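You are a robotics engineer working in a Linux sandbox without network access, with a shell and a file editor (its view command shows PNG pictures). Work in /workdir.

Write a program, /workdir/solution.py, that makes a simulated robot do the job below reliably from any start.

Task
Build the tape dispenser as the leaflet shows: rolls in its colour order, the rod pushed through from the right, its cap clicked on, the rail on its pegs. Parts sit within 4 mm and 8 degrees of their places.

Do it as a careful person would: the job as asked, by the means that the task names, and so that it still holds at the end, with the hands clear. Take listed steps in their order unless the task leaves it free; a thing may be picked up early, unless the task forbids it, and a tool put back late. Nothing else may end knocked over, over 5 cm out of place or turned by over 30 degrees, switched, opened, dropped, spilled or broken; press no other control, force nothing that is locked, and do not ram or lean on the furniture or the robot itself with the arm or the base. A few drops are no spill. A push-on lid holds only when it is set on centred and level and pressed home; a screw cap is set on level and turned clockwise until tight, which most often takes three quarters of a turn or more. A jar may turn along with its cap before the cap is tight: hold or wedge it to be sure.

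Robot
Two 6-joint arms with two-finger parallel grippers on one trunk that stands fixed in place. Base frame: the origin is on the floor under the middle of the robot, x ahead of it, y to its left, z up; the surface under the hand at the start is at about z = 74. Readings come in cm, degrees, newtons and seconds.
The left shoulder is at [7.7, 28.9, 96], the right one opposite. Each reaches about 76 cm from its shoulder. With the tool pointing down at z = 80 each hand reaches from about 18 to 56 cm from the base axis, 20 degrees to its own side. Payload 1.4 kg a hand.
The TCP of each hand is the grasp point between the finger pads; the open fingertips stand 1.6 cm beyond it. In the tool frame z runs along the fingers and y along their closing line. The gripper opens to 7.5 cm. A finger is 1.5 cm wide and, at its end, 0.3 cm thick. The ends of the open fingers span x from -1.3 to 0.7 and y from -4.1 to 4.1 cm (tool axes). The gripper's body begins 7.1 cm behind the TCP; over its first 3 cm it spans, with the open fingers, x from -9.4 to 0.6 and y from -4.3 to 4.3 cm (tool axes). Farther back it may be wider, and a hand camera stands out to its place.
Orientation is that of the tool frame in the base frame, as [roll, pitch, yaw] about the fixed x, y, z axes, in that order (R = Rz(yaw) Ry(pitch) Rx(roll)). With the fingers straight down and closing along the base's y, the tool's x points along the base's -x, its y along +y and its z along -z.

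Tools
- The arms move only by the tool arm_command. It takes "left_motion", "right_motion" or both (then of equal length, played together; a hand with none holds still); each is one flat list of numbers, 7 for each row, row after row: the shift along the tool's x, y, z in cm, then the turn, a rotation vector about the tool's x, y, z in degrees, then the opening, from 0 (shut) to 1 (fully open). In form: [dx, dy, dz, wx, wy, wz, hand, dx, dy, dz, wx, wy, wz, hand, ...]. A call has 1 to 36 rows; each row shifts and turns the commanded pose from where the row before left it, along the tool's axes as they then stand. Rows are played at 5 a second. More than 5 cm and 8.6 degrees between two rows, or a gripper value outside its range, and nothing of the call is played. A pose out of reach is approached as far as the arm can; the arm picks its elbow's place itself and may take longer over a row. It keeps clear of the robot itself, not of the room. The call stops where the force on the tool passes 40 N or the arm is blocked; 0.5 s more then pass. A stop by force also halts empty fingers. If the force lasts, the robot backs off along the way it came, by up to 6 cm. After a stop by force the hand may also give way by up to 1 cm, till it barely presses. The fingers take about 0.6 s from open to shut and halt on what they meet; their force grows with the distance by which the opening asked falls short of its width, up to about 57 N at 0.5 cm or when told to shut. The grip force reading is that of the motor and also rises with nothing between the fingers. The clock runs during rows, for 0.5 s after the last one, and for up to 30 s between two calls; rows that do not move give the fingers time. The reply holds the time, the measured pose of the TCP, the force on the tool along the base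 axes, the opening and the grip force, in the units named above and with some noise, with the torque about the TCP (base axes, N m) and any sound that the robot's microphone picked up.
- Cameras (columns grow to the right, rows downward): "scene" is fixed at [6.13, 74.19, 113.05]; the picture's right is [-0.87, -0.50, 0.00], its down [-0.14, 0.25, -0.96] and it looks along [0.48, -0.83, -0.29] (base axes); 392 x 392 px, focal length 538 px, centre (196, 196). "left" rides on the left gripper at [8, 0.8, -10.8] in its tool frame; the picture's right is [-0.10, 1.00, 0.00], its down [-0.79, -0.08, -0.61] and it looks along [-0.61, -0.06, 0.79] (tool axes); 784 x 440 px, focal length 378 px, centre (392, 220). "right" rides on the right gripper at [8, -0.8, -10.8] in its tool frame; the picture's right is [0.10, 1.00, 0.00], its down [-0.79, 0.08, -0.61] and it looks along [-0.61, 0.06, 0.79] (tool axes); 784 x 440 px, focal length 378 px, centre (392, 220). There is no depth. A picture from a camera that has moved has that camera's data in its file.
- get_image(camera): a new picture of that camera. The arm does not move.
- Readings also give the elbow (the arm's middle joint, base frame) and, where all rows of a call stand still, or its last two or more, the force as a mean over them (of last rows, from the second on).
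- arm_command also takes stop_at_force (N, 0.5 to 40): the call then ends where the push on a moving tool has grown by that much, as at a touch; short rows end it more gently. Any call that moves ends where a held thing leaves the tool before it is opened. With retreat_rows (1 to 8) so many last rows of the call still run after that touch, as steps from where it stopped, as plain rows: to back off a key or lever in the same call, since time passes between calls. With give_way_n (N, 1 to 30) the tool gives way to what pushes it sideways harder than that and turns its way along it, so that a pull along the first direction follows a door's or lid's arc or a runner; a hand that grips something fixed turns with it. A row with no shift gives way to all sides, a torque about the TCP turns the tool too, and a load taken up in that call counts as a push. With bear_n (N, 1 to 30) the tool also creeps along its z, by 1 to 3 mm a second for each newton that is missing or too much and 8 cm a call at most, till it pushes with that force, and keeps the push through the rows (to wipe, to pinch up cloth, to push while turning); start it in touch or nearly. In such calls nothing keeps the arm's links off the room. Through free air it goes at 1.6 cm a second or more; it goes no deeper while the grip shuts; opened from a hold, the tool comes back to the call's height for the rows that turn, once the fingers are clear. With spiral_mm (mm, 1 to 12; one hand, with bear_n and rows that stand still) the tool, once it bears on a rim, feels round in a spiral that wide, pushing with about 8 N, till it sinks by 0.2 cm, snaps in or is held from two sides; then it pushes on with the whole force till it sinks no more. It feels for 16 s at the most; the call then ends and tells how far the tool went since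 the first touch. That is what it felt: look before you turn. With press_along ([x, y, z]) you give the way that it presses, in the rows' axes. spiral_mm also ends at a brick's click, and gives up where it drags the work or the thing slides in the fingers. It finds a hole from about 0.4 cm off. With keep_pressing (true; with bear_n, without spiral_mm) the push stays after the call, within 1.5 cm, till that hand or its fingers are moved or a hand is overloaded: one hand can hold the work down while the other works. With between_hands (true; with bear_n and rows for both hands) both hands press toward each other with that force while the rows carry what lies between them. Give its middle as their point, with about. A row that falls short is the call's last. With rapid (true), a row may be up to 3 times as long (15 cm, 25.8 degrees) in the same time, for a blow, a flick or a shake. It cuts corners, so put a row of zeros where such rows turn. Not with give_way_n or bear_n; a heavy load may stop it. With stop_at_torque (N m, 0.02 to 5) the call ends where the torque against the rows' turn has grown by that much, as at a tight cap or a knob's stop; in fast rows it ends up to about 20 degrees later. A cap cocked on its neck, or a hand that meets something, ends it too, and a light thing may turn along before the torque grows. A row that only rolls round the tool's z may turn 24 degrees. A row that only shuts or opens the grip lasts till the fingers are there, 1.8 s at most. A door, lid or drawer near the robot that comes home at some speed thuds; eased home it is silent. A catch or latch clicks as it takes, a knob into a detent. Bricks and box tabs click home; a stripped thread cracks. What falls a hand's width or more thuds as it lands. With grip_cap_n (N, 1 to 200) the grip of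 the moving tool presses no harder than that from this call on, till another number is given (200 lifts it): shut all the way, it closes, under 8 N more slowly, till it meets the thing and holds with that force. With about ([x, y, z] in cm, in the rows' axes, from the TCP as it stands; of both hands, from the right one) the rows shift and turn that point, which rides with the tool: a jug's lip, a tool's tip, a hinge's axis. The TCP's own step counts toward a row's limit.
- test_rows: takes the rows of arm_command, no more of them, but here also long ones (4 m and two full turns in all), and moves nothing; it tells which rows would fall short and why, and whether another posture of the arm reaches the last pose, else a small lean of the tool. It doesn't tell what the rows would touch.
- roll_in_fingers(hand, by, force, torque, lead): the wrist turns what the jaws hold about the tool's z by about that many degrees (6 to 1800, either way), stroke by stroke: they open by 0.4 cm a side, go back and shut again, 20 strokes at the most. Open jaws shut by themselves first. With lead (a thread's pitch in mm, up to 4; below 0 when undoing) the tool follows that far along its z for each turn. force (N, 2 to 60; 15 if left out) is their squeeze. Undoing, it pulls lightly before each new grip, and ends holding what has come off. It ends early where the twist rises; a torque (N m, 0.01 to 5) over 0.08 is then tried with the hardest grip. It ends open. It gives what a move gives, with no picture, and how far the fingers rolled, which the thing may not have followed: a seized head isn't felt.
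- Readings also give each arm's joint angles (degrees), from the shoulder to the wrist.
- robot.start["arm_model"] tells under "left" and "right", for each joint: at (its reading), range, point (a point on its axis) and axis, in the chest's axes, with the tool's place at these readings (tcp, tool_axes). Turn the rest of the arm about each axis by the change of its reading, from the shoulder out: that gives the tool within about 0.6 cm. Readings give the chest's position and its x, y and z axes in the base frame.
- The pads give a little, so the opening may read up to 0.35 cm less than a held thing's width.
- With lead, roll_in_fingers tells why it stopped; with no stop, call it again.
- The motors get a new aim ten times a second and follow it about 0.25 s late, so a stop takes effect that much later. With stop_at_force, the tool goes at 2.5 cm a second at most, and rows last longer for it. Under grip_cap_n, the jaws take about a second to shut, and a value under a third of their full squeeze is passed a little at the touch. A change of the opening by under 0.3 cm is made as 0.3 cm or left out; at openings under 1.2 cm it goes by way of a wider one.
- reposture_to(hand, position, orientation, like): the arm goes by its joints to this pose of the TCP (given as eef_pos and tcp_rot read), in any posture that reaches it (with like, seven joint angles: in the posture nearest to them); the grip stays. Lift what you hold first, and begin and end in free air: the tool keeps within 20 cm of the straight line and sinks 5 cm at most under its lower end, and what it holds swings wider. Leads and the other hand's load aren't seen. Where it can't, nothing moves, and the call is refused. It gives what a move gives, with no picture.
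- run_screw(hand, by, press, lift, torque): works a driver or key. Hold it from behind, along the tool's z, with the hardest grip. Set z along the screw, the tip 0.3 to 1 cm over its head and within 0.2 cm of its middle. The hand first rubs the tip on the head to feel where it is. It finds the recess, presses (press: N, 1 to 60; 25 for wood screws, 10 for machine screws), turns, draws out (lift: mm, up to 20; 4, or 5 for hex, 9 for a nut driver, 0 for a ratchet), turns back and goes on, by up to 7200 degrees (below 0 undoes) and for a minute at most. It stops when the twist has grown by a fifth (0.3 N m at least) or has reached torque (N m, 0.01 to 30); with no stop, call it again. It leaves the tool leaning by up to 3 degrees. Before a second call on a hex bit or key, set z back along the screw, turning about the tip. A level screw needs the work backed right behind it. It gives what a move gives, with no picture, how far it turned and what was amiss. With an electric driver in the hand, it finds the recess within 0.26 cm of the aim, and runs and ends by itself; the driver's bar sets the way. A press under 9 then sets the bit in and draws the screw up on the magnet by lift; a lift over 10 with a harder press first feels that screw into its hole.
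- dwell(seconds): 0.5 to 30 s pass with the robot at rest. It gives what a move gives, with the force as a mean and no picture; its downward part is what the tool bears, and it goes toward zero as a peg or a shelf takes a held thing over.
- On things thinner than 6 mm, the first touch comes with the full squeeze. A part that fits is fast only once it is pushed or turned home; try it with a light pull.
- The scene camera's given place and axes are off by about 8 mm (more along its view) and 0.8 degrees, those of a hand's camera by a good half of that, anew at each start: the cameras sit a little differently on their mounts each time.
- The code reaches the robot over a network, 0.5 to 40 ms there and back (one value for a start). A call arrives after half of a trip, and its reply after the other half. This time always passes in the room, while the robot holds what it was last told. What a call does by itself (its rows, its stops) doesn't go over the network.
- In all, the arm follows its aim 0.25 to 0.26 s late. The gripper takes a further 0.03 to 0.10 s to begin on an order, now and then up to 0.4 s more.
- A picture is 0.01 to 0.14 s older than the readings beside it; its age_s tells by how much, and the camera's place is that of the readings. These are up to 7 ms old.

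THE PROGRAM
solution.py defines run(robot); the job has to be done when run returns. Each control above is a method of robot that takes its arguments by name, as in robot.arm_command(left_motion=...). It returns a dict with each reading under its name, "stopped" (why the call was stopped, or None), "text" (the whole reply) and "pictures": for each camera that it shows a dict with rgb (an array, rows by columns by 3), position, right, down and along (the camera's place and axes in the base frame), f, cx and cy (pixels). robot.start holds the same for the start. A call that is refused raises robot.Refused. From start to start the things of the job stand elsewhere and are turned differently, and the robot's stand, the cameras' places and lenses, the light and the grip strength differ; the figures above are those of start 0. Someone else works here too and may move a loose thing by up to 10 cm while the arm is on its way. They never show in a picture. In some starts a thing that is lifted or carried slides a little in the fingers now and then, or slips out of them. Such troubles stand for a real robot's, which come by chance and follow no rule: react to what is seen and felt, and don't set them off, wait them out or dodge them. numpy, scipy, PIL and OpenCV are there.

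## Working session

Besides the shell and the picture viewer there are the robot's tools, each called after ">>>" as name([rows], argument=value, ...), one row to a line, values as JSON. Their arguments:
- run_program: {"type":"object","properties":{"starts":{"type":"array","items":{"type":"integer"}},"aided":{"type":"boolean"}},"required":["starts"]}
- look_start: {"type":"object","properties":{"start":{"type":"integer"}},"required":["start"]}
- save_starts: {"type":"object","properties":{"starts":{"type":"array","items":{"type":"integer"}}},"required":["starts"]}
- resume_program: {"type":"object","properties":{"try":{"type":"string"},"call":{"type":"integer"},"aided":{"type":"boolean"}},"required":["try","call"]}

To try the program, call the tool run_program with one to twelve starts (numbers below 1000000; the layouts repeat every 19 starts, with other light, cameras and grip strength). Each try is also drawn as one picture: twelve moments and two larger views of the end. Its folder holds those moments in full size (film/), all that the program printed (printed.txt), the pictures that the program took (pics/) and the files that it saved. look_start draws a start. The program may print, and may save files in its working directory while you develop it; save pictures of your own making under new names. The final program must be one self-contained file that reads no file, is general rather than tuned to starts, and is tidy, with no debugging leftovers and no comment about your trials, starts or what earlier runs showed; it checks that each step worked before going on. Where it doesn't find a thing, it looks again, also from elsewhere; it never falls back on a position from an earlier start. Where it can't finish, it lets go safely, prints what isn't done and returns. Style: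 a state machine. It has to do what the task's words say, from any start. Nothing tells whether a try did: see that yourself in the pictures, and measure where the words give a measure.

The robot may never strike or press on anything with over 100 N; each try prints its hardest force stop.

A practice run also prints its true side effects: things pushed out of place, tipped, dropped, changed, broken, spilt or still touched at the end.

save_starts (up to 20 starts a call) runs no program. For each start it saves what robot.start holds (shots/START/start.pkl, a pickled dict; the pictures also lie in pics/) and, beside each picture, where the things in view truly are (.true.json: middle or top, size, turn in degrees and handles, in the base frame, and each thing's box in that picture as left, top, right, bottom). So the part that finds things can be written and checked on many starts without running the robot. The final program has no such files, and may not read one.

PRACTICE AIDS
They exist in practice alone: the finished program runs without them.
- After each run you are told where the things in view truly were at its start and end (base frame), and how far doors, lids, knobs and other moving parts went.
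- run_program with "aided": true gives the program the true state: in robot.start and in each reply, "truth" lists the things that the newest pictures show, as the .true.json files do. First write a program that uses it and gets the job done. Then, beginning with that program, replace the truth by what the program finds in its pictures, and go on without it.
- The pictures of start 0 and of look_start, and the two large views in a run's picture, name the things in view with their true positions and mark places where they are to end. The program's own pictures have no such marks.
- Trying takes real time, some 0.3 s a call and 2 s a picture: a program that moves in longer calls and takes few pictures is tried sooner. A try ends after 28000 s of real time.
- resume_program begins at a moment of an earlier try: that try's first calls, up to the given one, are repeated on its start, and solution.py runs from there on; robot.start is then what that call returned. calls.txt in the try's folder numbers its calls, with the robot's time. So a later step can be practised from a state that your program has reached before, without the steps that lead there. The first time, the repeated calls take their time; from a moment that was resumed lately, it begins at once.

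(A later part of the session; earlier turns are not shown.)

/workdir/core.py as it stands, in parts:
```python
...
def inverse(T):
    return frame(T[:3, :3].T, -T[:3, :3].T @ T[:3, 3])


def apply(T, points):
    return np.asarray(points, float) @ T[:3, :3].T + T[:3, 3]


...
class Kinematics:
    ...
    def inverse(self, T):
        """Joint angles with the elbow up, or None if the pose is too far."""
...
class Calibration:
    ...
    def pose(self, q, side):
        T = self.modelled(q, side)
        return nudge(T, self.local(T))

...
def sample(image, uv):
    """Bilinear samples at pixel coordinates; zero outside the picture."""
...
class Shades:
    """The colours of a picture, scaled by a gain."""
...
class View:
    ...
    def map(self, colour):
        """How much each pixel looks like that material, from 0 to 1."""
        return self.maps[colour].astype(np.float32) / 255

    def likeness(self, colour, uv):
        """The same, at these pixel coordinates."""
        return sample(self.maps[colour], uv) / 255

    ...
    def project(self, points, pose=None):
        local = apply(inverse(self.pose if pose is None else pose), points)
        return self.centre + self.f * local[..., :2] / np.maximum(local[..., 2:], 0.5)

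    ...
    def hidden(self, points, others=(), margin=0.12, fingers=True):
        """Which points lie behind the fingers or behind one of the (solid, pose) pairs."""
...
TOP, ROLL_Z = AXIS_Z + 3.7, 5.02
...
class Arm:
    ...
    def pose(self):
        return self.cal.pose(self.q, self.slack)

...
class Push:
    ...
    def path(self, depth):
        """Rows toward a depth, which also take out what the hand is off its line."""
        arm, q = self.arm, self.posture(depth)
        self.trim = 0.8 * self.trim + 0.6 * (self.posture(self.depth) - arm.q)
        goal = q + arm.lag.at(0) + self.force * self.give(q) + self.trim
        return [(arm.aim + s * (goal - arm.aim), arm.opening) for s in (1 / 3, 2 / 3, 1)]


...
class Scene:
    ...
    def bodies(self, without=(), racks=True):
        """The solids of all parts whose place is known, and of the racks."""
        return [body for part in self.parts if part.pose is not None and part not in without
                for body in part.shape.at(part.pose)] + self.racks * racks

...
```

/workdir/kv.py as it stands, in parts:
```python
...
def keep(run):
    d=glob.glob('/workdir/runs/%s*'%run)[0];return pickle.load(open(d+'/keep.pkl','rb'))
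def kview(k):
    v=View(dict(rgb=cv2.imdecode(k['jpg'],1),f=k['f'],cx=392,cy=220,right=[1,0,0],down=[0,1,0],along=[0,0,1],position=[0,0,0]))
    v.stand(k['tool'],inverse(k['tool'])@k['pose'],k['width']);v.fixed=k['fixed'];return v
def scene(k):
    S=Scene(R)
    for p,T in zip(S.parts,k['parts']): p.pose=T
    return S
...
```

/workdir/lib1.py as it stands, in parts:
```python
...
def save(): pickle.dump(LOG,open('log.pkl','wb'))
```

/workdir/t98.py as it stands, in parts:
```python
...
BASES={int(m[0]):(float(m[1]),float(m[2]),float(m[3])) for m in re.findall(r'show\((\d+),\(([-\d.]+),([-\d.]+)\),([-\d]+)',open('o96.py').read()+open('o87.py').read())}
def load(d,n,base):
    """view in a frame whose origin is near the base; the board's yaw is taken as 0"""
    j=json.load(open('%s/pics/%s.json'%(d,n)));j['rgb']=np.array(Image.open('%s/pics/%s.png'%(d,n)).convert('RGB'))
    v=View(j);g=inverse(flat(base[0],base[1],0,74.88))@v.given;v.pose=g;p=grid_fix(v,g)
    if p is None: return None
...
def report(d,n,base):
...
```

```bash
cd /workdir && cat > t99.py <<'EOF'
from t98 import *
ims=[]
for s,n in (('157','643_left'),('157','646_right'),('149','671_left')):
    d='runs/096_start'+s
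    v,S=report(d,n,BASES[int(s)]);sh=Shades(v.raw,v.gain);print(' gain',v.gain)
    for p in S.rolls:
        a=np.radians(np.linspace(60,150,30))
        pts=np.array([(2.2*np.cos(t),y,2.2*np.sin(t)) for t in a for y in np.linspace(-.6,.6,9)])
        uv=v.project(apply(p.pose,pts));h=sample(sh.hue,uv)%360;c=sample(sh.chroma,uv)
        print('  ',p.name,'hue',np.percentile(h,[5,25,50,75,95]).round(),'chroma',np.percentile(c,[5,50,95]),'like %.2f'%v.likeness(p.name.split()[0],uv).mean())
    c=v.project(apply(S.rolls[4].pose,[(0,0,0)]))[0].astype(int)
    crop=lambda im:cv2.resize(im[max(c[1]-60,0):c[1]+60,c[0]-70:c[0]+70],(560,480),interpolation=cv2.INTER_CUBIC)
    ims.append(np.hstack([crop(v.raw),crop(np.dstack([v.maps['pink'],v.maps['wood'],v.maps['purple']]))]))
Image.fromarray(np.vstack(ims)).resize((840,1080)).save('v/a.png')
EOF
python3 t99.py
```

```text
157 643_left pin(-0.02 -0.06 0.04 a0 s1.00 n52) yel(-0.07 0.22 0.06 a1 s1.00 n41) gre(-0.02 0.19 0.03 a0 s0.96 n56) blu(0.01 0.20 0.01 a0 s0.96 n53) pur(-0.02 0.21 -0.02 a0 s0.20 n49) rod(-0.07 -0.15 -0.02 a1 s1.00 n25) cap(0.05 -0.12 0.00 a0 s1.00 n49) rai(0.00 0.10 0.12 a1 s0.99 n140)
 gain [1.2  1.24 1.22]
   pink roll hue [52. 55. 57. 60. 62.] chroma [0.47 0.73 0.84] like 0.69
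   yellow roll hue [329. 331. 333. 334. 337.] chroma [0.54 0.76 1.2 ] like 0.97
   green roll hue [270. 277. 283. 295. 304.] chroma [0.31 0.6  0.93] like 0.71
   blue roll hue [176. 185. 187. 189. 192.] chroma [0.19 0.44 0.64] like 0.86
   purple roll hue [74. 81. 85. 90. 98.] chroma [0.36 0.51 0.85] like 0.13
157 646_right pin(-0.02 -0.06 0.02 a0 s0.96 n51) yel(-0.07 0.09 0.06 a0 s0.96 n56) gre(-0.04 0.16 0.06 a1 s0.98 n56) blu(0.02 0.20 0.02 a0 s0.91 n54) pur(-0.03 0.21 -0.03 a0 s0.38 n52) rod(-0.06 -0.14 -0.02 a1 s0.93 n27) cap(0.04 -0.11 0.00 a0 s1.00 n46) rai(-0.01 0.07 0.10 a1 s0.97 n102)
 gain [1.09 1.11 1.11]
   pink roll hue [52. 56. 57. 59. 61.] chroma [0.49 0.74 0.84] like 0.67
   yellow roll hue [329. 330. 332. 334. 336.] chroma [0.55 0.77 1.2 ] like 0.98
   green roll hue [269. 274. 280. 290. 299.] chroma [0.3  0.58 0.92] like 0.77
   blue roll hue [183. 186. 188. 190. 192.] chroma [0.19 0.45 0.67] like 0.89
   purple roll hue [76. 83. 87. 91. 96.] chroma [0.34 0.52 0.88] like 0.09
149 671_left pin(-0.03 -0.27 0.00 a0 s1.00 n52) yel(-0.04 -0.07 0.02 a0 s0.72 n43) gre(-0.04 0.22 -0.00 a0 s1.00 n56) blu(-0.02 0.19 -0.02 a0 s0.89 n54) pur(-0.02 0.20 0.01 a0 s1.00 n49) rod(0.00 -0.07 0.01 a0 s0.92 n24) cap(0.10 -0.15 0.04 a0 s1.00 n50) rai(-0.02 -0.07 0.09 a1 s0.99 n106)
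 gain [0.96 0.96 0.95]
   pink roll hue [57. 60. 61. 63. 65.] chroma [0.42 0.66 0.82] like 0.94
   yellow roll hue [327. 330. 332. 335. 338.] chroma [0.53 0.74 1.11] like 0.91
   green roll hue [263. 268. 270. 276. 282.] chroma [0.25 0.55 0.86] like 0.97
   blue roll hue [136. 181. 183. 185. 295.] chroma [0.32 0.57 0.73] like 0.73
   purple roll hue [ 98. 101. 102. 104. 108.] chroma [0.35 0.5  0.8 ] like 0.99
```

View /workdir/v/a.png

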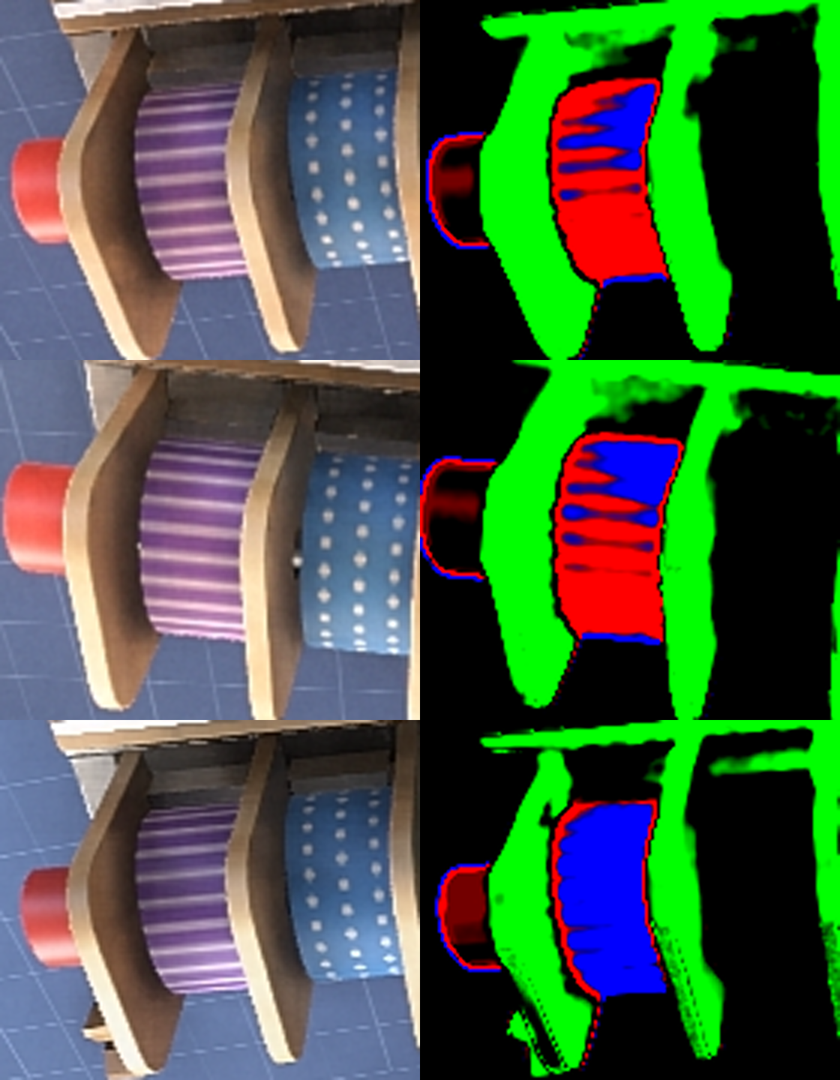

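```bash
cd /workdir && cat src/g_find*; ls runs/*/keep.pkl | wc -l; du -sh runs | tail -1; df -h /workdir | tail -1; ls shots | wc -l; ls shots | tr '\n' ' '
```

```text
# ---------------------------------------------------------------- finding things

CELL = 0.5
PRINTED_HUES = {"pink": 67, "yellow": 329, "green": 266, "blue": 183, "purple": 106}


def occupancy(views, points, colour):
    """For each point: it has that colour in the pictures that see it, and none shows the mat behind it."""
    total, count, empty = np.zeros((3, len(points)), np.float32)
    for view in views:
        uv, eye = view.project(points), view.pose[:3, 3]
        seen = sample(view.clear(), uv) * ((points - eye) @ view.pose[:3, 2] > 3)
        behind = eye + (points - eye) * eye[2] / np.maximum(eye[2] - points[:, 2:], 0.1)
        like_table = (colour == "wood") & (np.abs(behind[:, :2]) > BOARD).any(1)
        total += seen * view.likeness(colour, uv) * (1 - 0.4 * like_table)
        empty = np.maximum(empty, seen * view.likeness("mat", uv))
        count += seen
    return total / np.maximum(count, 1) * (1 - empty)


def template(shape, rest):
    """Weighted probes (point, colour, weight) inside and round a shape that lies in a resting pose."""
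    probes = []
    for solid, colour in zip(shape.solids, shape.colours):
        points = apply(rest, solid.points)
        low, high = points.min(0), points.max(0)
        counts = np.clip((high - low) / 0.7, 1, np.clip((high - low) / 1.5, 2, 7)).astype(int)
        xs, ys, zs = (np.linspace(a, b, 2 * count + 1)[1::2] for a, b, count in zip(low, high, counts))
        inside = box(xs, ys, zs)
        inside[:, :2] += (inside[:, :2] - (low + high)[:2] / 2) * 0.1
        zs = zs[len(zs) // 2:]
        around = np.vstack([box((low[0] - 1, high[0] + 1), ys, zs), box(xs, (low[1] - 1, high[1] + 1), zs)])
        probes += [(p, colour, 1 / len(inside)) for p in inside] + [(p, colour, -0.8 / len(around)) for p in around]
    return probes


def candidates(views, shape, rest, yaws, count, taken, margin):
    """The likeliest poses of a shape that rests on the board or within a margin round it, best first."""
    xs, ys = (np.arange(-half + CELL, half, CELL) for half in BOARD + margin)
    plane, layers, pad = box(xs, ys, (0,)), {}, 30
    plane[:, 2] = ground(plane)
    probes = template(shape, rest)
    for point, colour, _ in probes:
        key = colour, round(point[2] / CELL)
        if key not in layers:
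            layers[key] = np.pad(occupancy(views, plane + key[1] * CELL * Z, colour).reshape(len(xs), len(ys)), pad)
    scores = np.zeros((len(yaws), len(xs), len(ys)), np.float32)
    for score, yaw in zip(scores, yaws):
        cells = np.rint(apply(spin(Z, yaw), [p for p, _, _ in probes]) / CELL).astype(int)
        for (i, j, k), (_, colour, weight) in zip(cells + [pad, pad, 0], probes):
            score += weight / len(shape.colours) * layers[colour, k][i:i + len(xs), j:j + len(ys)]
    best, found = scores.max(0), []
    for points in (apply(pose, solid.points) for solid, pose in taken):
        if points[:, 2].max() > rest[2, 3] + 0.2:
            footprint = np.rint((points[:, 1::-1] - (ys[0], xs[0])) / CELL).astype(np.int32)
            cv2.fillConvexPoly(best, cv2.convexHull(footprint), 0)
    while len(found) < count and best.max() > 0.15:
        i, j = np.unravel_index(best.argmax(), best.shape)
        found.append(frame(p=plane[i * len(ys) + j]) @ spin(Z, yaws[scores[:, i, j].argmax()]) @ rest)
        best[max(i - 3, 0):i + 4, max(j - 3, 0):j + 4] = 0
    return found


def leaflet_order(view):
    """The colours, left to right, that the leaflet's plan shows between the rod's red ends; None if unclear."""
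    red = cv2.morphologyEx((view.map("red") * view.clear() > 0.5).astype(np.uint8), cv2.MORPH_OPEN, square(3))
    _, _, stats, centres = cv2.connectedComponentsWithStats(red)
    shades = Shades(view.raw, view.gain)
    shades, readings = np.dstack([shades.warm, shades.tint]), []
    for left, right in itertools.permutations(centres[1:][np.argsort(-stats[1:, 4])[:20]] + 0.5, 2):
        along = right - left
        across, middles = along[::-1] * [1, -1], (left + right) / 2 - CRADLES[:, None] / 19.9 * along
        rightward = view.pose[:3, :2] @ along
        if -rightward[1] < max(50, 0.8 * np.linalg.norm(along)):
            continue
        paper = np.median(sample(shades, np.vstack([middles + k * across for k in (-0.4, -0.3, 0.3, 0.4)])), axis=0)
        warm, tint = (np.mean([sample(shades, middles + k * across) for k in (-0.05, 0, 0.05)], axis=0) - paper).T
        if np.hypot(warm, tint).min() > 0.15:
            hues = np.degrees(np.arctan2(tint, warm))
            readings += [(np.abs(wrap(hues - [PRINTED_HUES[colour] for colour in order])).max(), order)
                         for order in itertools.permutations(ROLL_COLOURS)]
    error, order = min(readings, default=(180, None))
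    note("leaflet", error, order)  #dev
    return order if error < 25 else None


105
9.6G	runs
/dev/vda        252G   12G   70G  15% /
159
0 1 10 11 12 13 14 15 16 17 18 2 200 201 202 203 204 205 206 207 208 209 210 211 212 213 214 215 216 217 218 219 220 221 222 223 224 225 226 227 228 229 230 231 232 233 234 235 236 237 238 240 241 242 243 244 245 246 247 248 249 250 251 252 253 254 255 256 257 258 259 260 261 262 263 264 265 266 267 268 269 270 271 272 273 274 275 276 277 278 279 280 281 282 283 284 285 286 287 288 289 290 291 292 293 294 295 296 297 298 299 3 300 301 302 303 304 305 306 307 308 309 310 311 312 313 314 315 316 317 318 319 320 321 322 323 324 325 326 327 328 329 330 331 332 333 334 335 336 337 338 339 4 5 6 7 8 9 90 
```

```bash
cd /workdir && cat > t100.py <<'EOF'
from kv import *
import os
from multiprocessing import Pool
np.set_printoptions(precision=2,suppress=True,linewidth=200)
def one(d):
    try: K=pickle.load(open(d+'/keep.pkl','rb'))
    except Exception: return d,[]
    rows=[]
    for i,k in enumerate(K):
        if 'parts' not in k or len(k['parts'])!=15 or i>175 and i%3: continue
        if i>75 and i%4: continue
        S=scene(k)
        if all(p.pose is None for p in S.rolls):
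            nxt=[q for q in K[i:i+14] if all(T is not None for T in q['parts'][1:6])]
            if not nxt: continue
            for p,T in zip(S.parts,nxt[0]['parts']): p.pose=T
        raw=cv2.imdecode(k['jpg'],1);v=None
        for j,p in enumerate(S.rolls):
            if p.pose is None: continue
            a=np.radians(np.arange(0,360,7))
            nrm=np.array([(np.cos(t),0,np.sin(t)) for t in a for y in np.linspace(-.8,.8,5)])
            pts=apply(p.pose,np.array([(2.2*np.cos(t),y,2.2*np.sin(t)) for t in a for y in np.linspace(-.8,.8,5)]))
            s=k['pose'][:3,3]-pts;s/=np.linalg.norm(s,axis=1)[:,None]
            ok=((nrm@p.pose[:3,:3].T)*s).sum(1)>.4
            loc=apply(inverse(k['pose']),pts);uv=np.array([392,220])+k['f']*loc[:,:2]/np.maximum(loc[:,2:],.5)
            ok&=(uv>8).all(1)&(uv<[776,432]).all(1)&(loc[:,2]<45)&(loc[:,2]>3)
            if ok.sum()<40: continue
            if v is None: v=kview(k);sh=Shades(v.raw,v.gain)
            ok[ok]=~v.hidden(pts[ok],S.bodies([p]),.3)
            if ok.sum()<40: continue
            h=sample(sh.hue,uv[ok])%360;c=sample(sh.chroma,uv[ok])
            seated=abs(p.pose[2,3]-ROLL_Z)<.35 and np.linalg.norm(p.pose[:2,3]-S.base.pose[:2,3])<9
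            rows.append((i,j,1 if seated else 0 if p.pose[2,3]<2.7 else 2,np.median(h),np.median(c),v.likeness(p.name.split()[0],uv[ok]).mean(),k['hand']=='left'))
    return d,rows
if __name__=='__main__':
    D=sorted(sum([glob.glob('runs/%s_*'%r) for r in ('077','078','082','086','070','071','072','073','074','075','076')],[]))
    D=[d for d in D if os.path.exists(d+'/keep.pkl')];print(len(D))
    with Pool(2) as P: out=dict(P.map(one,D))
    pickle.dump(out,open('t100.pkl','wb'))
EOF
time OMP_NUM_THREADS=1 timeout 560 python3 t100.py
```

```text
49
real	3m12.393s
user	5m24.850s
sys	0m5.774s
```

```bash
cd /workdir && cat > t101.py <<'EOF'
import pickle,numpy as np
O=pickle.load(open('t100.pkl','rb'));np.set_printoptions(precision=0,suppress=True,linewidth=200)
N='pink yellow green blue purple'.split()
A=np.array([(int(d.split('start')[1]),*r) for d,rows in O.items() for r in rows])
for j in range(5):
    for st,nm in ((0,'rack'),(2,'hand'),(1,'seated')):
        m=(A[:,2]==j)&(A[:,3]==st)
        if not m.any(): continue
        per=[np.median(A[m&(A[:,0]==s),4]) for s in np.unique(A[m,0])]
        print('%-7s%-7s'%(N[j],nm),m.sum(),'hue',np.percentile(A[m,4],[0,1,5,50,95,99,100]),'per start',np.percentile(per,[0,10,50,90,100]),'like%',100*np.percentile(A[m,6],[0,1,5,50]))
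print()
for s in np.unique(A[:,0]):
    f=lambda j,st:np.median(A[(A[:,0]==s)&(A[:,2]==j)&(A[:,3]==st),4])
    if f(4,1)<97 or f(4,0)<104: print(int(s),'pink',f(0,0).round(),f(0,1).round(),'purple',f(4,0).round(),f(4,1).round(),'green',f(2,0).round(),f(2,1).round())
EOF
python3 t101.py 2>/dev/null
```

```text
pink   rack    485 hue [ 32.  54.  65.  73. 156. 291. 350.] per start [ 68.  68.  72.  81. 105.] like% [ 0.  0.  6. 68.]
pink   hand    126 hue [ 60.  61.  63.  68.  75.  96. 100.] per start [61. 64. 69. 73. 76.] like% [29. 32. 41. 83.]
pink   seated  134 hue [ 55.  57.  61.  65.  70.  93. 125.] per start [ 57.  62.  65.  69. 103.] like% [24. 27. 61. 88.]
yellow rack    277 hue [ 17. 174. 277. 323. 331. 335. 348.] per start [298. 311. 323. 328. 332.] like% [ 0.  0. 25. 68.]
yellow hand    149 hue [308. 311. 315. 328. 332. 333. 335.] per start [316. 326. 328. 330. 332.] like% [37. 40. 44. 87.]
yellow seated  431 hue [308. 315. 325. 329. 333. 334. 336.] per start [321. 327. 329. 330. 332.] like% [40. 58. 68. 90.]
green  rack    762 hue [236. 252. 258. 264. 269. 270. 287.] per start [257. 261. 264. 267. 270.] like% [23. 37. 61. 91.]
green  hand    141 hue [211. 256. 257. 263. 268. 272. 274.] per start [256. 258. 263. 266. 274.] like% [34. 41. 50. 88.]
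green  seated  570 hue [258. 260. 262. 268. 278. 288. 337.] per start [260. 264. 268. 271. 279.] like% [31. 42. 70. 89.]
blue   rack    297 hue [135. 184. 186. 193. 214. 235. 289.] per start [185. 189. 194. 201. 214.] like% [ 0.  7. 53. 82.]
blue   hand    144 hue [167. 168. 174. 185. 190. 195. 202.] per start [179. 183. 185. 189. 198.] like% [37. 40. 45. 62.]
blue   seated  620 hue [176. 181. 183. 187. 191. 202. 336.] per start [183. 185. 187. 188. 195.] like% [24. 35. 57. 79.]
purple rack    461 hue [ 63.  71.  90. 101. 111. 124. 146.] per start [ 88.  97. 101. 105. 115.] like% [ 0.  3. 19. 74.]
purple hand    146 hue [ 98.  99. 101. 105. 110. 114. 155.] per start [100. 103. 105. 109. 111.] like% [28. 32. 40. 81.]
purple seated  591 hue [ 90.  93.  97. 102. 107. 109. 113.] per start [ 97.  99. 102. 105. 107.] like% [15. 28. 53. 83.]

90 pink 68.0 61.0 purple 98.0 98.0 green 267.0 271.0
101 pink 71.0 63.0 purple 101.0 100.0 green 266.0 270.0
102 pink 68.0 63.0 purple 100.0 102.0 green 267.0 269.0
103 pink 72.0 57.0 purple 97.0 101.0 green 267.0 269.0
104 pink 73.0 62.0 purple 100.0 102.0 green 262.0 265.0
105 pink 72.0 nan purple 102.0 107.0 green 260.0 263.0
106 pink 72.0 66.0 purple 96.0 100.0 green 264.0 267.0
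107 pink 71.0 71.0 purple 102.0 107.0 green 261.0 260.0
108 pink 69.0 62.0 purple 102.0 97.0 green 269.0 273.0
109 pink 72.0 64.0 purple 102.0 101.0 green 264.0 268.0
110 pink 73.0 nan purple 101.0 nan green 267.0 nan
111 pink 81.0 64.0 purple 104.0 103.0 green 264.0 270.0
112 pink 88.0 69.0 purple 102.0 101.0 green 268.0 266.0
113 pink 80.0 65.0 purple 102.0 106.0 green 263.0 270.0
115 pink 69.0 nan purple 97.0 100.0 green 264.0 270.0
116 pink 72.0 64.0 purple 102.0 106.0 green 265.0 271.0
117 pink 70.0 65.0 purple 99.0 104.0 green 265.0 268.0
118 pink 75.0 65.0 purple 102.0 102.0 green 265.0 267.0
120 pink 74.0 65.0 purple 99.0 99.0 green 266.0 269.0
121 pink 72.0 66.0 purple 95.0 100.0 green 262.0 266.0
122 pink 73.0 63.0 purple 97.0 102.0 green 264.0 267.0
125 pink 74.0 64.0 purple 103.0 104.0 green 264.0 268.0
126 pink 68.0 65.0 purple 101.0 103.0 green 265.0 265.0
127 pink 68.0 65.0 purple 100.0 99.0 green 264.0 270.0
128 pink 79.0 65.0 purple 103.0 100.0 green 264.0 273.0
130 pink 79.0 68.0 purple 101.0 104.0 green 264.0 267.0
131 pink 75.0 64.0 purple 104.0 107.0 green 262.0 261.0
132 pink 87.0 65.0 purple 101.0 104.0 green 264.0 267.0
133 pink 68.0 64.0 purple 96.0 105.0 green 257.0 264.0
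134 pink 103.0 66.0 purple 102.0 101.0 green 266.0 269.0
135 pink 75.0 66.0 purple 100.0 102.0 green 265.0 266.0
238 pink 69.0 66.0 purple 102.0 99.0 green 268.0 269.0
263 pink 72.0 66.0 purple 97.0 105.0 green 265.0 266.0
274 pink 73.0 65.0 purple 96.0 101.0 green 270.0 267.0
281 pink 71.0 69.0 purple 88.0 101.0 green 260.0 263.0
285 pink 71.0 63.0 purple 104.0 100.0 green 267.0 271.0
309 pink 69.0 69.0 purple 99.0 102.0 green 266.0 264.0
314 pink 68.0 103.0 purple 101.0 100.0 green 265.0 279.0
333 pink 68.0 61.0 purple 101.0 97.0 green 267.0 272.0
```

```bash
cd /workdir && cat ed6.py | head -20; grep -n '"pink"\|"purple"\|ROLL_COLOURS\|roll_shape' src/*; sed -n 60,333p src/f_arm*
```

```text
import glob
def sub(f,old,new):
    p=glob.glob('/workdir/src/%s_*.py'%f)[0];s=open(p).read()
    assert s.count(old)==1,(f,old,s.count(old))
    open(p,'w').write(s.replace(old,new))
if __name__=='__main__':
    sub('e','''    borders = [(rectangle(4.8, 10.0, DECK - 0.02), Z), ([(-1.75, -8.7, DECK), (-1.75, 8.7, DECK)], Z),
               ([(-4.8, 10, 0.02), (-4.8, -10, 0.02)], -X)]
    borders += [([(AXIS_X - 0.8 * side, y + 0.35 * side, DECK), (AXIS_X + 0.8 * side, y + 0.35 * side, DECK)], Z)
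                for y in SLOTS for side in (1, -1)]
''','''    rim, foot = DECK + 0.07, 0.18
    tops = ([(-1.75, -8.7), (-1.75, 8.7)], [(-1.75, 10), (-4.8, 10), (-4.8, -10), (-1.75, -10)],
            [(4.15, -10), (4.8, -10), (4.8, 10), (4.15, 10)])
    borders = [([(x, y, rim) for x, y in path], Z) for path in tops] + [([(-4.8, 10, foot), (-4.8, -10, foot)], -X)]
    for side in (1, -1):
        end = [(4.8, 10, rim), (4.8, 10, foot), (-4.8, 10, foot), (-4.8, 10, rim)]
        borders += [(np.array(end) * [side, side, 1], side * Y),
                    ([(AXIS_X + x * side, 10 * side, DECK - 0.02) for x in (2.9, -2.9)], Z)]
        borders += [([(AXIS_X + x * side, y + 0.35 * side, DECK) for x in (-0.8, 0.8)], Z) for y in SLOTS]
''')
src/c_view.py:75:    "pink": lambda s: np.maximum(s.hued(56, 93, 0.17), 0.45 * s.hued(40, 62, 0.55)),   # over wood, pink is like red
src/c_view.py:76:    "purple": lambda s: s.hued(95, 136, 0.24),
src/e_parts.py:80:def roll_shape(colour):
src/e_parts.py:92:ROLL_COLOURS = ("pink", "yellow", "green", "blue", "purple")
src/g_find.py:4:PRINTED_HUES = {"pink": 67, "yellow": 329, "green": 266, "blue": 183, "purple": 106}
src/g_find.py:81:                         for order in itertools.permutations(ROLL_COLOURS)]
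src/h_scene.py:27:        self.rolls = [Part(colour + " roll", roll_shape(colour), ROLL_RESTS, rolled, rack=(2.4, 2.8, 1.3), laid=1)
src/h_scene.py:28:                      for colour in ROLL_COLOURS]
            arm.read(reply)
        for arm in arms: TRACE.append(dict(hand=arm.hand, aims=np.array([p[0] for p in paths[arm][first:first + 36]]), q=arm.q, bias=np.c_[arm.lag.bias, arm.lag.friction], f=reply[arm.hand + "_wrist_force"], t=reply[arm.hand + "_ft_torque"], load=arm.load and arm.load.name, time=reply["time"], text=reply["text"], J=arm.kin.jacobian(arm.q)))  #dev
        if reply["stopped"] or "short" in reply["text"]:
            note("STOP", reply["stopped"], reply["text"][:200])  #dev
            for arm in arms:
                arm.resync()
            return reply["stopped"] or "fell short"
    return None


class Arm:
    """A hand with its camera. Poses are the true ones, in the board's frame."""

    def __init__(self, robot, hand):
        self.robot, self.hand, self.side = robot, hand, 1 if hand == "left" else -1
        self.kin = Kinematics(robot.start, hand)
        self.cal = Calibration(self.kin, BOARD_GUESS)
        self.q, self.slack, self.lag = None, np.zeros(6), Lag()
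        self.mount, self.gain = None, 1.0
        self.load, self.hold, self.grasp, self.origin = None, None, None, None
        self.read(robot.start)
        self.aim, self.opening = self.q, min(self.width, OPEN)

    def read(self, reply):
        roll, pitch, yaw = reply[self.hand + "_tcp_rot"]
        self.reading = shift(*reply[self.hand + "_eef_pos"]) @ spin(Z, yaw) @ spin(Y, pitch) @ spin(X, roll)
        rounded, q = np.array(reply[self.hand + "_joint angles"])[JOINTS], self.kin.inverse(self.reading)
        q = rounded if q is None or np.abs(q - rounded).max() > 3 else q
        if self.q is not None:
            self.slack = np.clip(self.slack + (q - self.q) / PLAY, -1, 1)
        self.q, self.reply, self.width = q, reply, reply[self.hand + "_gripper_width"]

    def resync(self):
        self.aim = self.q + self.lag.at(0)
        self.lag.doubt(0.5)

    @property
    def pose(self):
        return self.cal.pose(self.q, self.slack)

    def joints(self, pose):
        """Motor angles for a pose, or None if it is not well within reach."""
        q = self.cal.joints(pose)
        if q is None or q[2] < 18 or (q < self.kin.limits[:, 0] + 3).any() or (q > self.kin.limits[:, 1] - 3).any():
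            return None
        return q

    def strain(self, q):
        """How awkward a posture is: 0 when easy, about 1 near a limit."""
        room = np.minimum(q - self.kin.limits[:, 0], self.kin.limits[:, 1] - q)
        return (np.maximum(1 - room / 20, 0) ** 2).sum() + max((55 - q[2]) / 37, 0) ** 2

    def solids(self, q=None, width=None):
        """The hand and the forearm."""
        q = self.q if q is None else q
        tool, points, axes = self.kin.chain(q)
        along = unit(points[3] - points[2])
        forearm = inverse(tool) @ frame(np.array([along, axes[2], cross(along, axes[2])]).T, points[3])
        pose = self.cal.pose(q, self.slack)
        return hand_solids(pose, self.width if width is None else width) + [(FOREARM, pose @ forearm)]

    def rows(self, path):
        numbers, before = [], self.aim
        for aim, opening in path:
            step = inverse(self.kin.forward(before)) @ self.kin.forward(aim)
            numbers += [*step[:3, 3], *np.degrees(rotvec(step[:3, :3])), min(max(opening / OPEN, 0), 1)]
            before = aim
        return [float(n) for n in numbers]

    def play(self, aims, opening=None, **options):
        opening = self.opening if opening is None else opening
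        return send({self: [(aim, opening) for aim in aims]}, **options)

    def relax(self):
        """Takes the aim back to where the arm is, so that it presses on nothing."""
        way = self.q + self.lag.at(0) - self.aim
        self.play([self.aim + s * way for s in np.linspace(0, 1, int(np.abs(way).sum() / 7) + 2)[1:]])

    def led(self, path):
        """Aims that run ahead of a joint path by as much as each joint trails, and the joints' last directions."""
        lead, aims = self.lag.lead(self.aim - self.q), []
        for before, q in zip([self.q, *path], path):
            lead = np.clip(lead + (q - before) / 0.08, -1, 1)
            aims.append(q + self.lag.at(lead))
        return aims, lead

    def follow(self, path, opening=None, free=True, **options):
        """Moves along a joint path and comes to rest. A move in free air teaches the lag."""
        start, (aims, lead) = self.q, self.led(path)
        stopped = self.play(aims + aims[-1:], opening, **options)
        way = np.abs(self.q - start).max()
        self.lag.doubt(min(0.01 + 0.015 * way, 0.4), min(0.005 + 0.003 * way, 0.06))
        if free and not stopped:
            if np.abs(self.aim - self.q).max() > HELD_UP:
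                self.relax()
                raise Trouble("the %s hand has met something on its way" % self.hand)
            driven = ((path[-1] - np.array([start, *path])) * lead).max(0) > 0.7
            self.lag.learn(lead * driven, self.aim - self.q, self.kin.jacobian(self.q))
            if not self.load and np.abs(self.lag.bias).max() > 2.5:   # more than any sag: a stop has put the aim off
                self.aim, self.lag.bias = self.aim - self.lag.bias, np.zeros(6)
        return stopped

    def swing(self, *goals, opening=None, speed=16.0):
        """Moves every joint evenly to its goal, from one posture to the next."""
        path = []
        for start, goal in zip((self.q, *goals), goals):
            poses = [self.kin.forward(start + s * (goal - start)) for s in np.linspace(0, 1, 7)]
            far, angle = 6 * np.max([apart(a, b) for a, b in zip(poses, poses[1:])], axis=0)
            path += [start + s * (goal - start) for s in eased(int(np.pi / 2 * max(far * 5 / speed, angle / 7)) + 2)]
        return self.follow(path, opening)

    def through(self, poses):
        """The joint path through poses, of which the first is about the present one."""
        path = [self.cal.joints(pose, self.slack) for pose in poses]
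        if any(q is None for q in path):
            raise Trouble("a move is out of reach")
        return [q + (self.q - path[0]) * s for q, s in zip(path, np.linspace(1, 0, len(path)))][1:]

    def line(self, goal, speed=4.0, opening=None, **options):
        return self.follow(self.through([self.pose, *between(self.pose, goal, speed)]), opening, **options)

    def reach(self, goal, tolerance):
        """Goes straight to a pose in free air, again if a load makes the hand fall short of it."""
        for _ in range(4):
            if apart(self.pose, goal)[0] > tolerance:
                self.line(goal)

    def arrive(self, goal, way=-1.5 * Z):
        """Comes to a pose along a way, with a run-up for every joint: only that makes the stop repeatable."""
        start, end = (self.cal.joints(pose) for pose in (shift(*-way) @ goal, goal))
        if start is None or end is None:
            raise Trouble("a move is out of reach")
        side = np.where(end - start > -0.2, 1, -1)
        run, end = side * np.maximum(np.abs(end - start), 1.0), self.cal.joints(goal, side)
        back = end - run - self.q
        path = [self.q + s * back for s in eased(int(np.abs(back).max() / 2) + 2)]
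        return self.follow(path + [end - s * run for s in np.linspace(1, 0, 5)])

    def grip(self, opening, force=200):
        self.play([self.aim], opening, grip_cap_n=force)

    def picture(self):
        view = View(self.robot.get_image(camera=self.hand)["pictures"][self.hand], self.gain)
        self.gain = view.gain
        if self.mount is None:
            self.find_mount(view)
        return view

    def find_mount(self, view):
        """Where the camera truly sits on the hand, from the outline of the open fingers."""
        view.pose = inverse(self.reading) @ view.given
        fit = Fit(finger_outline(self.width), np.eye(4), [0.45] * 3 + [0.4] * 3, [view])
        if fit.support > 0.8:
            self.mount = inverse(fit.pose) @ view.pose

    def look(self, free=True):
        """A picture with the camera's true pose. In free air it also teaches the calibration."""
        view, back = self.picture(), inverse(self.mount)
        view.stand(self.pose, self.mount, self.width)
        fix = grid_fix(view, view.pose)
        if fix is not None:
            fix = self.whole_cells(view, fix)
        if fix is not None:
            view.stand(fix @ back, self.mount, self.width)
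            view.fixed = True
            if free:
                self.cal.learn(self.q, self.slack, view.tool)
            self.cal.pin(self.q, self.slack, view.tool)
        return view

    def whole_cells(self, view, fix):
        """Settles which grid cells are in view, by the calibration and by the board's rims."""
        cells = [None, None]
        for _ in range(2 if self.cal.anchor is not None else 0):
            steps = [range(-2, 3) if cell is None else [cell] for cell in cells]
            options = [shift(GRID * i, GRID * j) @ fix for i, j in itertools.product(*steps)]
            misfit = self.cal.misfit(self.q, self.slack, [T @ inverse(self.mount) for T in options])
            best, second = np.sort([*misfit, np.inf])[:2]
            if best < self.cal.GATE and second > 2 * best + 10:
                return options[misfit.argmin()]
            cells = edge_cells(view, fix)
        cells = edge_cells(view, fix)
        return None if None in cells else shift(GRID * cells[0], GRID * cells[1]) @ fix


class Push:
    """A hand that bears along a line through a point of its tool, with the give of its joints made up for."""

    def __init__(self, arm, origin, point, way):
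        self.arm, self.origin, self.point, self.way = arm, origin, np.asarray(point, float), way
        self.force, self.trim = 0.0, np.zeros(6)

    @property
    def depth(self):
        """How far the hand has come beyond its origin."""
        return self.way @ (apply(self.arm.pose, self.point) - apply(self.origin, self.point)) - FLEX * self.force

    def posture(self, depth):
        q = self.arm.cal.joints(shift(*(depth + FLEX * self.force) * self.way) @ self.origin, self.arm.slack)
        if q is None:
            raise Trouble("a push is out of reach")
        return q

    def give(self, q):
        """The degrees by which each joint gives under one newton."""
        way = self.way @ self.arm.cal.robot[:3, :3]
        lever = self.arm.kin.forward(q)[:3, :3] @ self.point
        return np.degrees(np.degrees(np.r_[way, cross(lever, way)] @ self.arm.kin.jacobian(q)) / 100 / STIFFNESS)

    def path(self, depth):
        """Rows toward a depth, which also take out what the hand is off its line."""
        arm, q = self.arm, self.posture(depth)
        self.trim = 0.8 * self.trim + 0.6 * (self.posture(self.depth) - arm.q)
        goal = q + arm.lag.at(0) + self.force * self.give(q) + self.trim
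        return [(arm.aim + s * (goal - arm.aim), arm.opening) for s in (1 / 3, 2 / 3, 1)]


class Weight(Push):
    """A push that holds a thing down; how deep the hand is tells nothing about the work."""

    depth = 0.0


class Press:
    """One hand drives along its line while the other, if there is one, stands its ground against it."""

    def __init__(self, driver, anvil=None, balance=0.0):
        self.driver, self.anvil, self.balance = driver, anvil, balance
        self.snapped, self.force, self.short = False, 0.0, 0.0

    @property
    def backed(self):
        return self.anvil.depth if self.anvil else 0.0

    def step(self, depth):
        paths = {self.driver.arm: self.driver.path(depth)}
        if self.anvil:
            self.anvil.force = self.driver.force + self.balance
            paths[self.anvil.arm] = self.anvil.path(0)
        stopped, leeway = send(paths), 4 + self.driver.force / 4
        self.balance = np.clip(self.balance - 1.6 * self.backed, -leeway, leeway)
        self.snapped |= any(sound in self.driver.arm.reply["text"] for sound in ("snap", "click"))
        note("  vice %.1f %.1f  %.2f %.2f" % (self.driver.force, self.balance, self.driver.depth, self.backed), *[(difference(shift(*p.depth * p.way) @ p.origin, p.arm.pose) * [1, 1, 1, 57, 57, 57])[[0, 2, 3, 5]] for p in (self.driver, self.anvil) if p], self.driver.arm.reply[self.driver.arm.hand + "_wrist_force"], "SNAP" * self.snapped)  #dev
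        if stopped:
            self.driver.force = self.balance = 0.0
        return stopped

    def close(self, depth, rate, most, known=0.0):
        """Presses on to a depth, a snap or the most force, then eases off; keeps that force and the shortfall.

        The force grows by up to that rate in each step in which the hand falls behind, and faster
        while it is under one that is known to be needed.
        """
        driver = self.driver
        for _ in range(100):
            before = driver.depth
            if self.step(min(before + 0.8, depth + 0.3 - self.backed)):
                break
            if driver.depth + self.backed > depth or self.snapped or driver.force > most:
                break
            gain = max(rate, (known - driver.force) / 2)
            driver.force = max(driver.force + gain * max(1 - (driver.depth - before) / 0.6, -1.5), 0)
        reached, balance = driver.depth, self.balance
        self.force, self.short = driver.force, depth - reached - self.backed
        note("pressed %d steps %.1f N short %.2f" % (_, self.force, self.short), self.snapped)  #dev
        tru(driver.arm, "end")  #dev
        for share in np.linspace(1, 0, int(self.force / 5) + 2)[1:]:
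            driver.force, self.balance = share * self.force, share * balance
            if self.step(reached):
                break
        for push in filter(None, (driver, self.anvil)):
            push.arm.lag.doubt(0.5)
```

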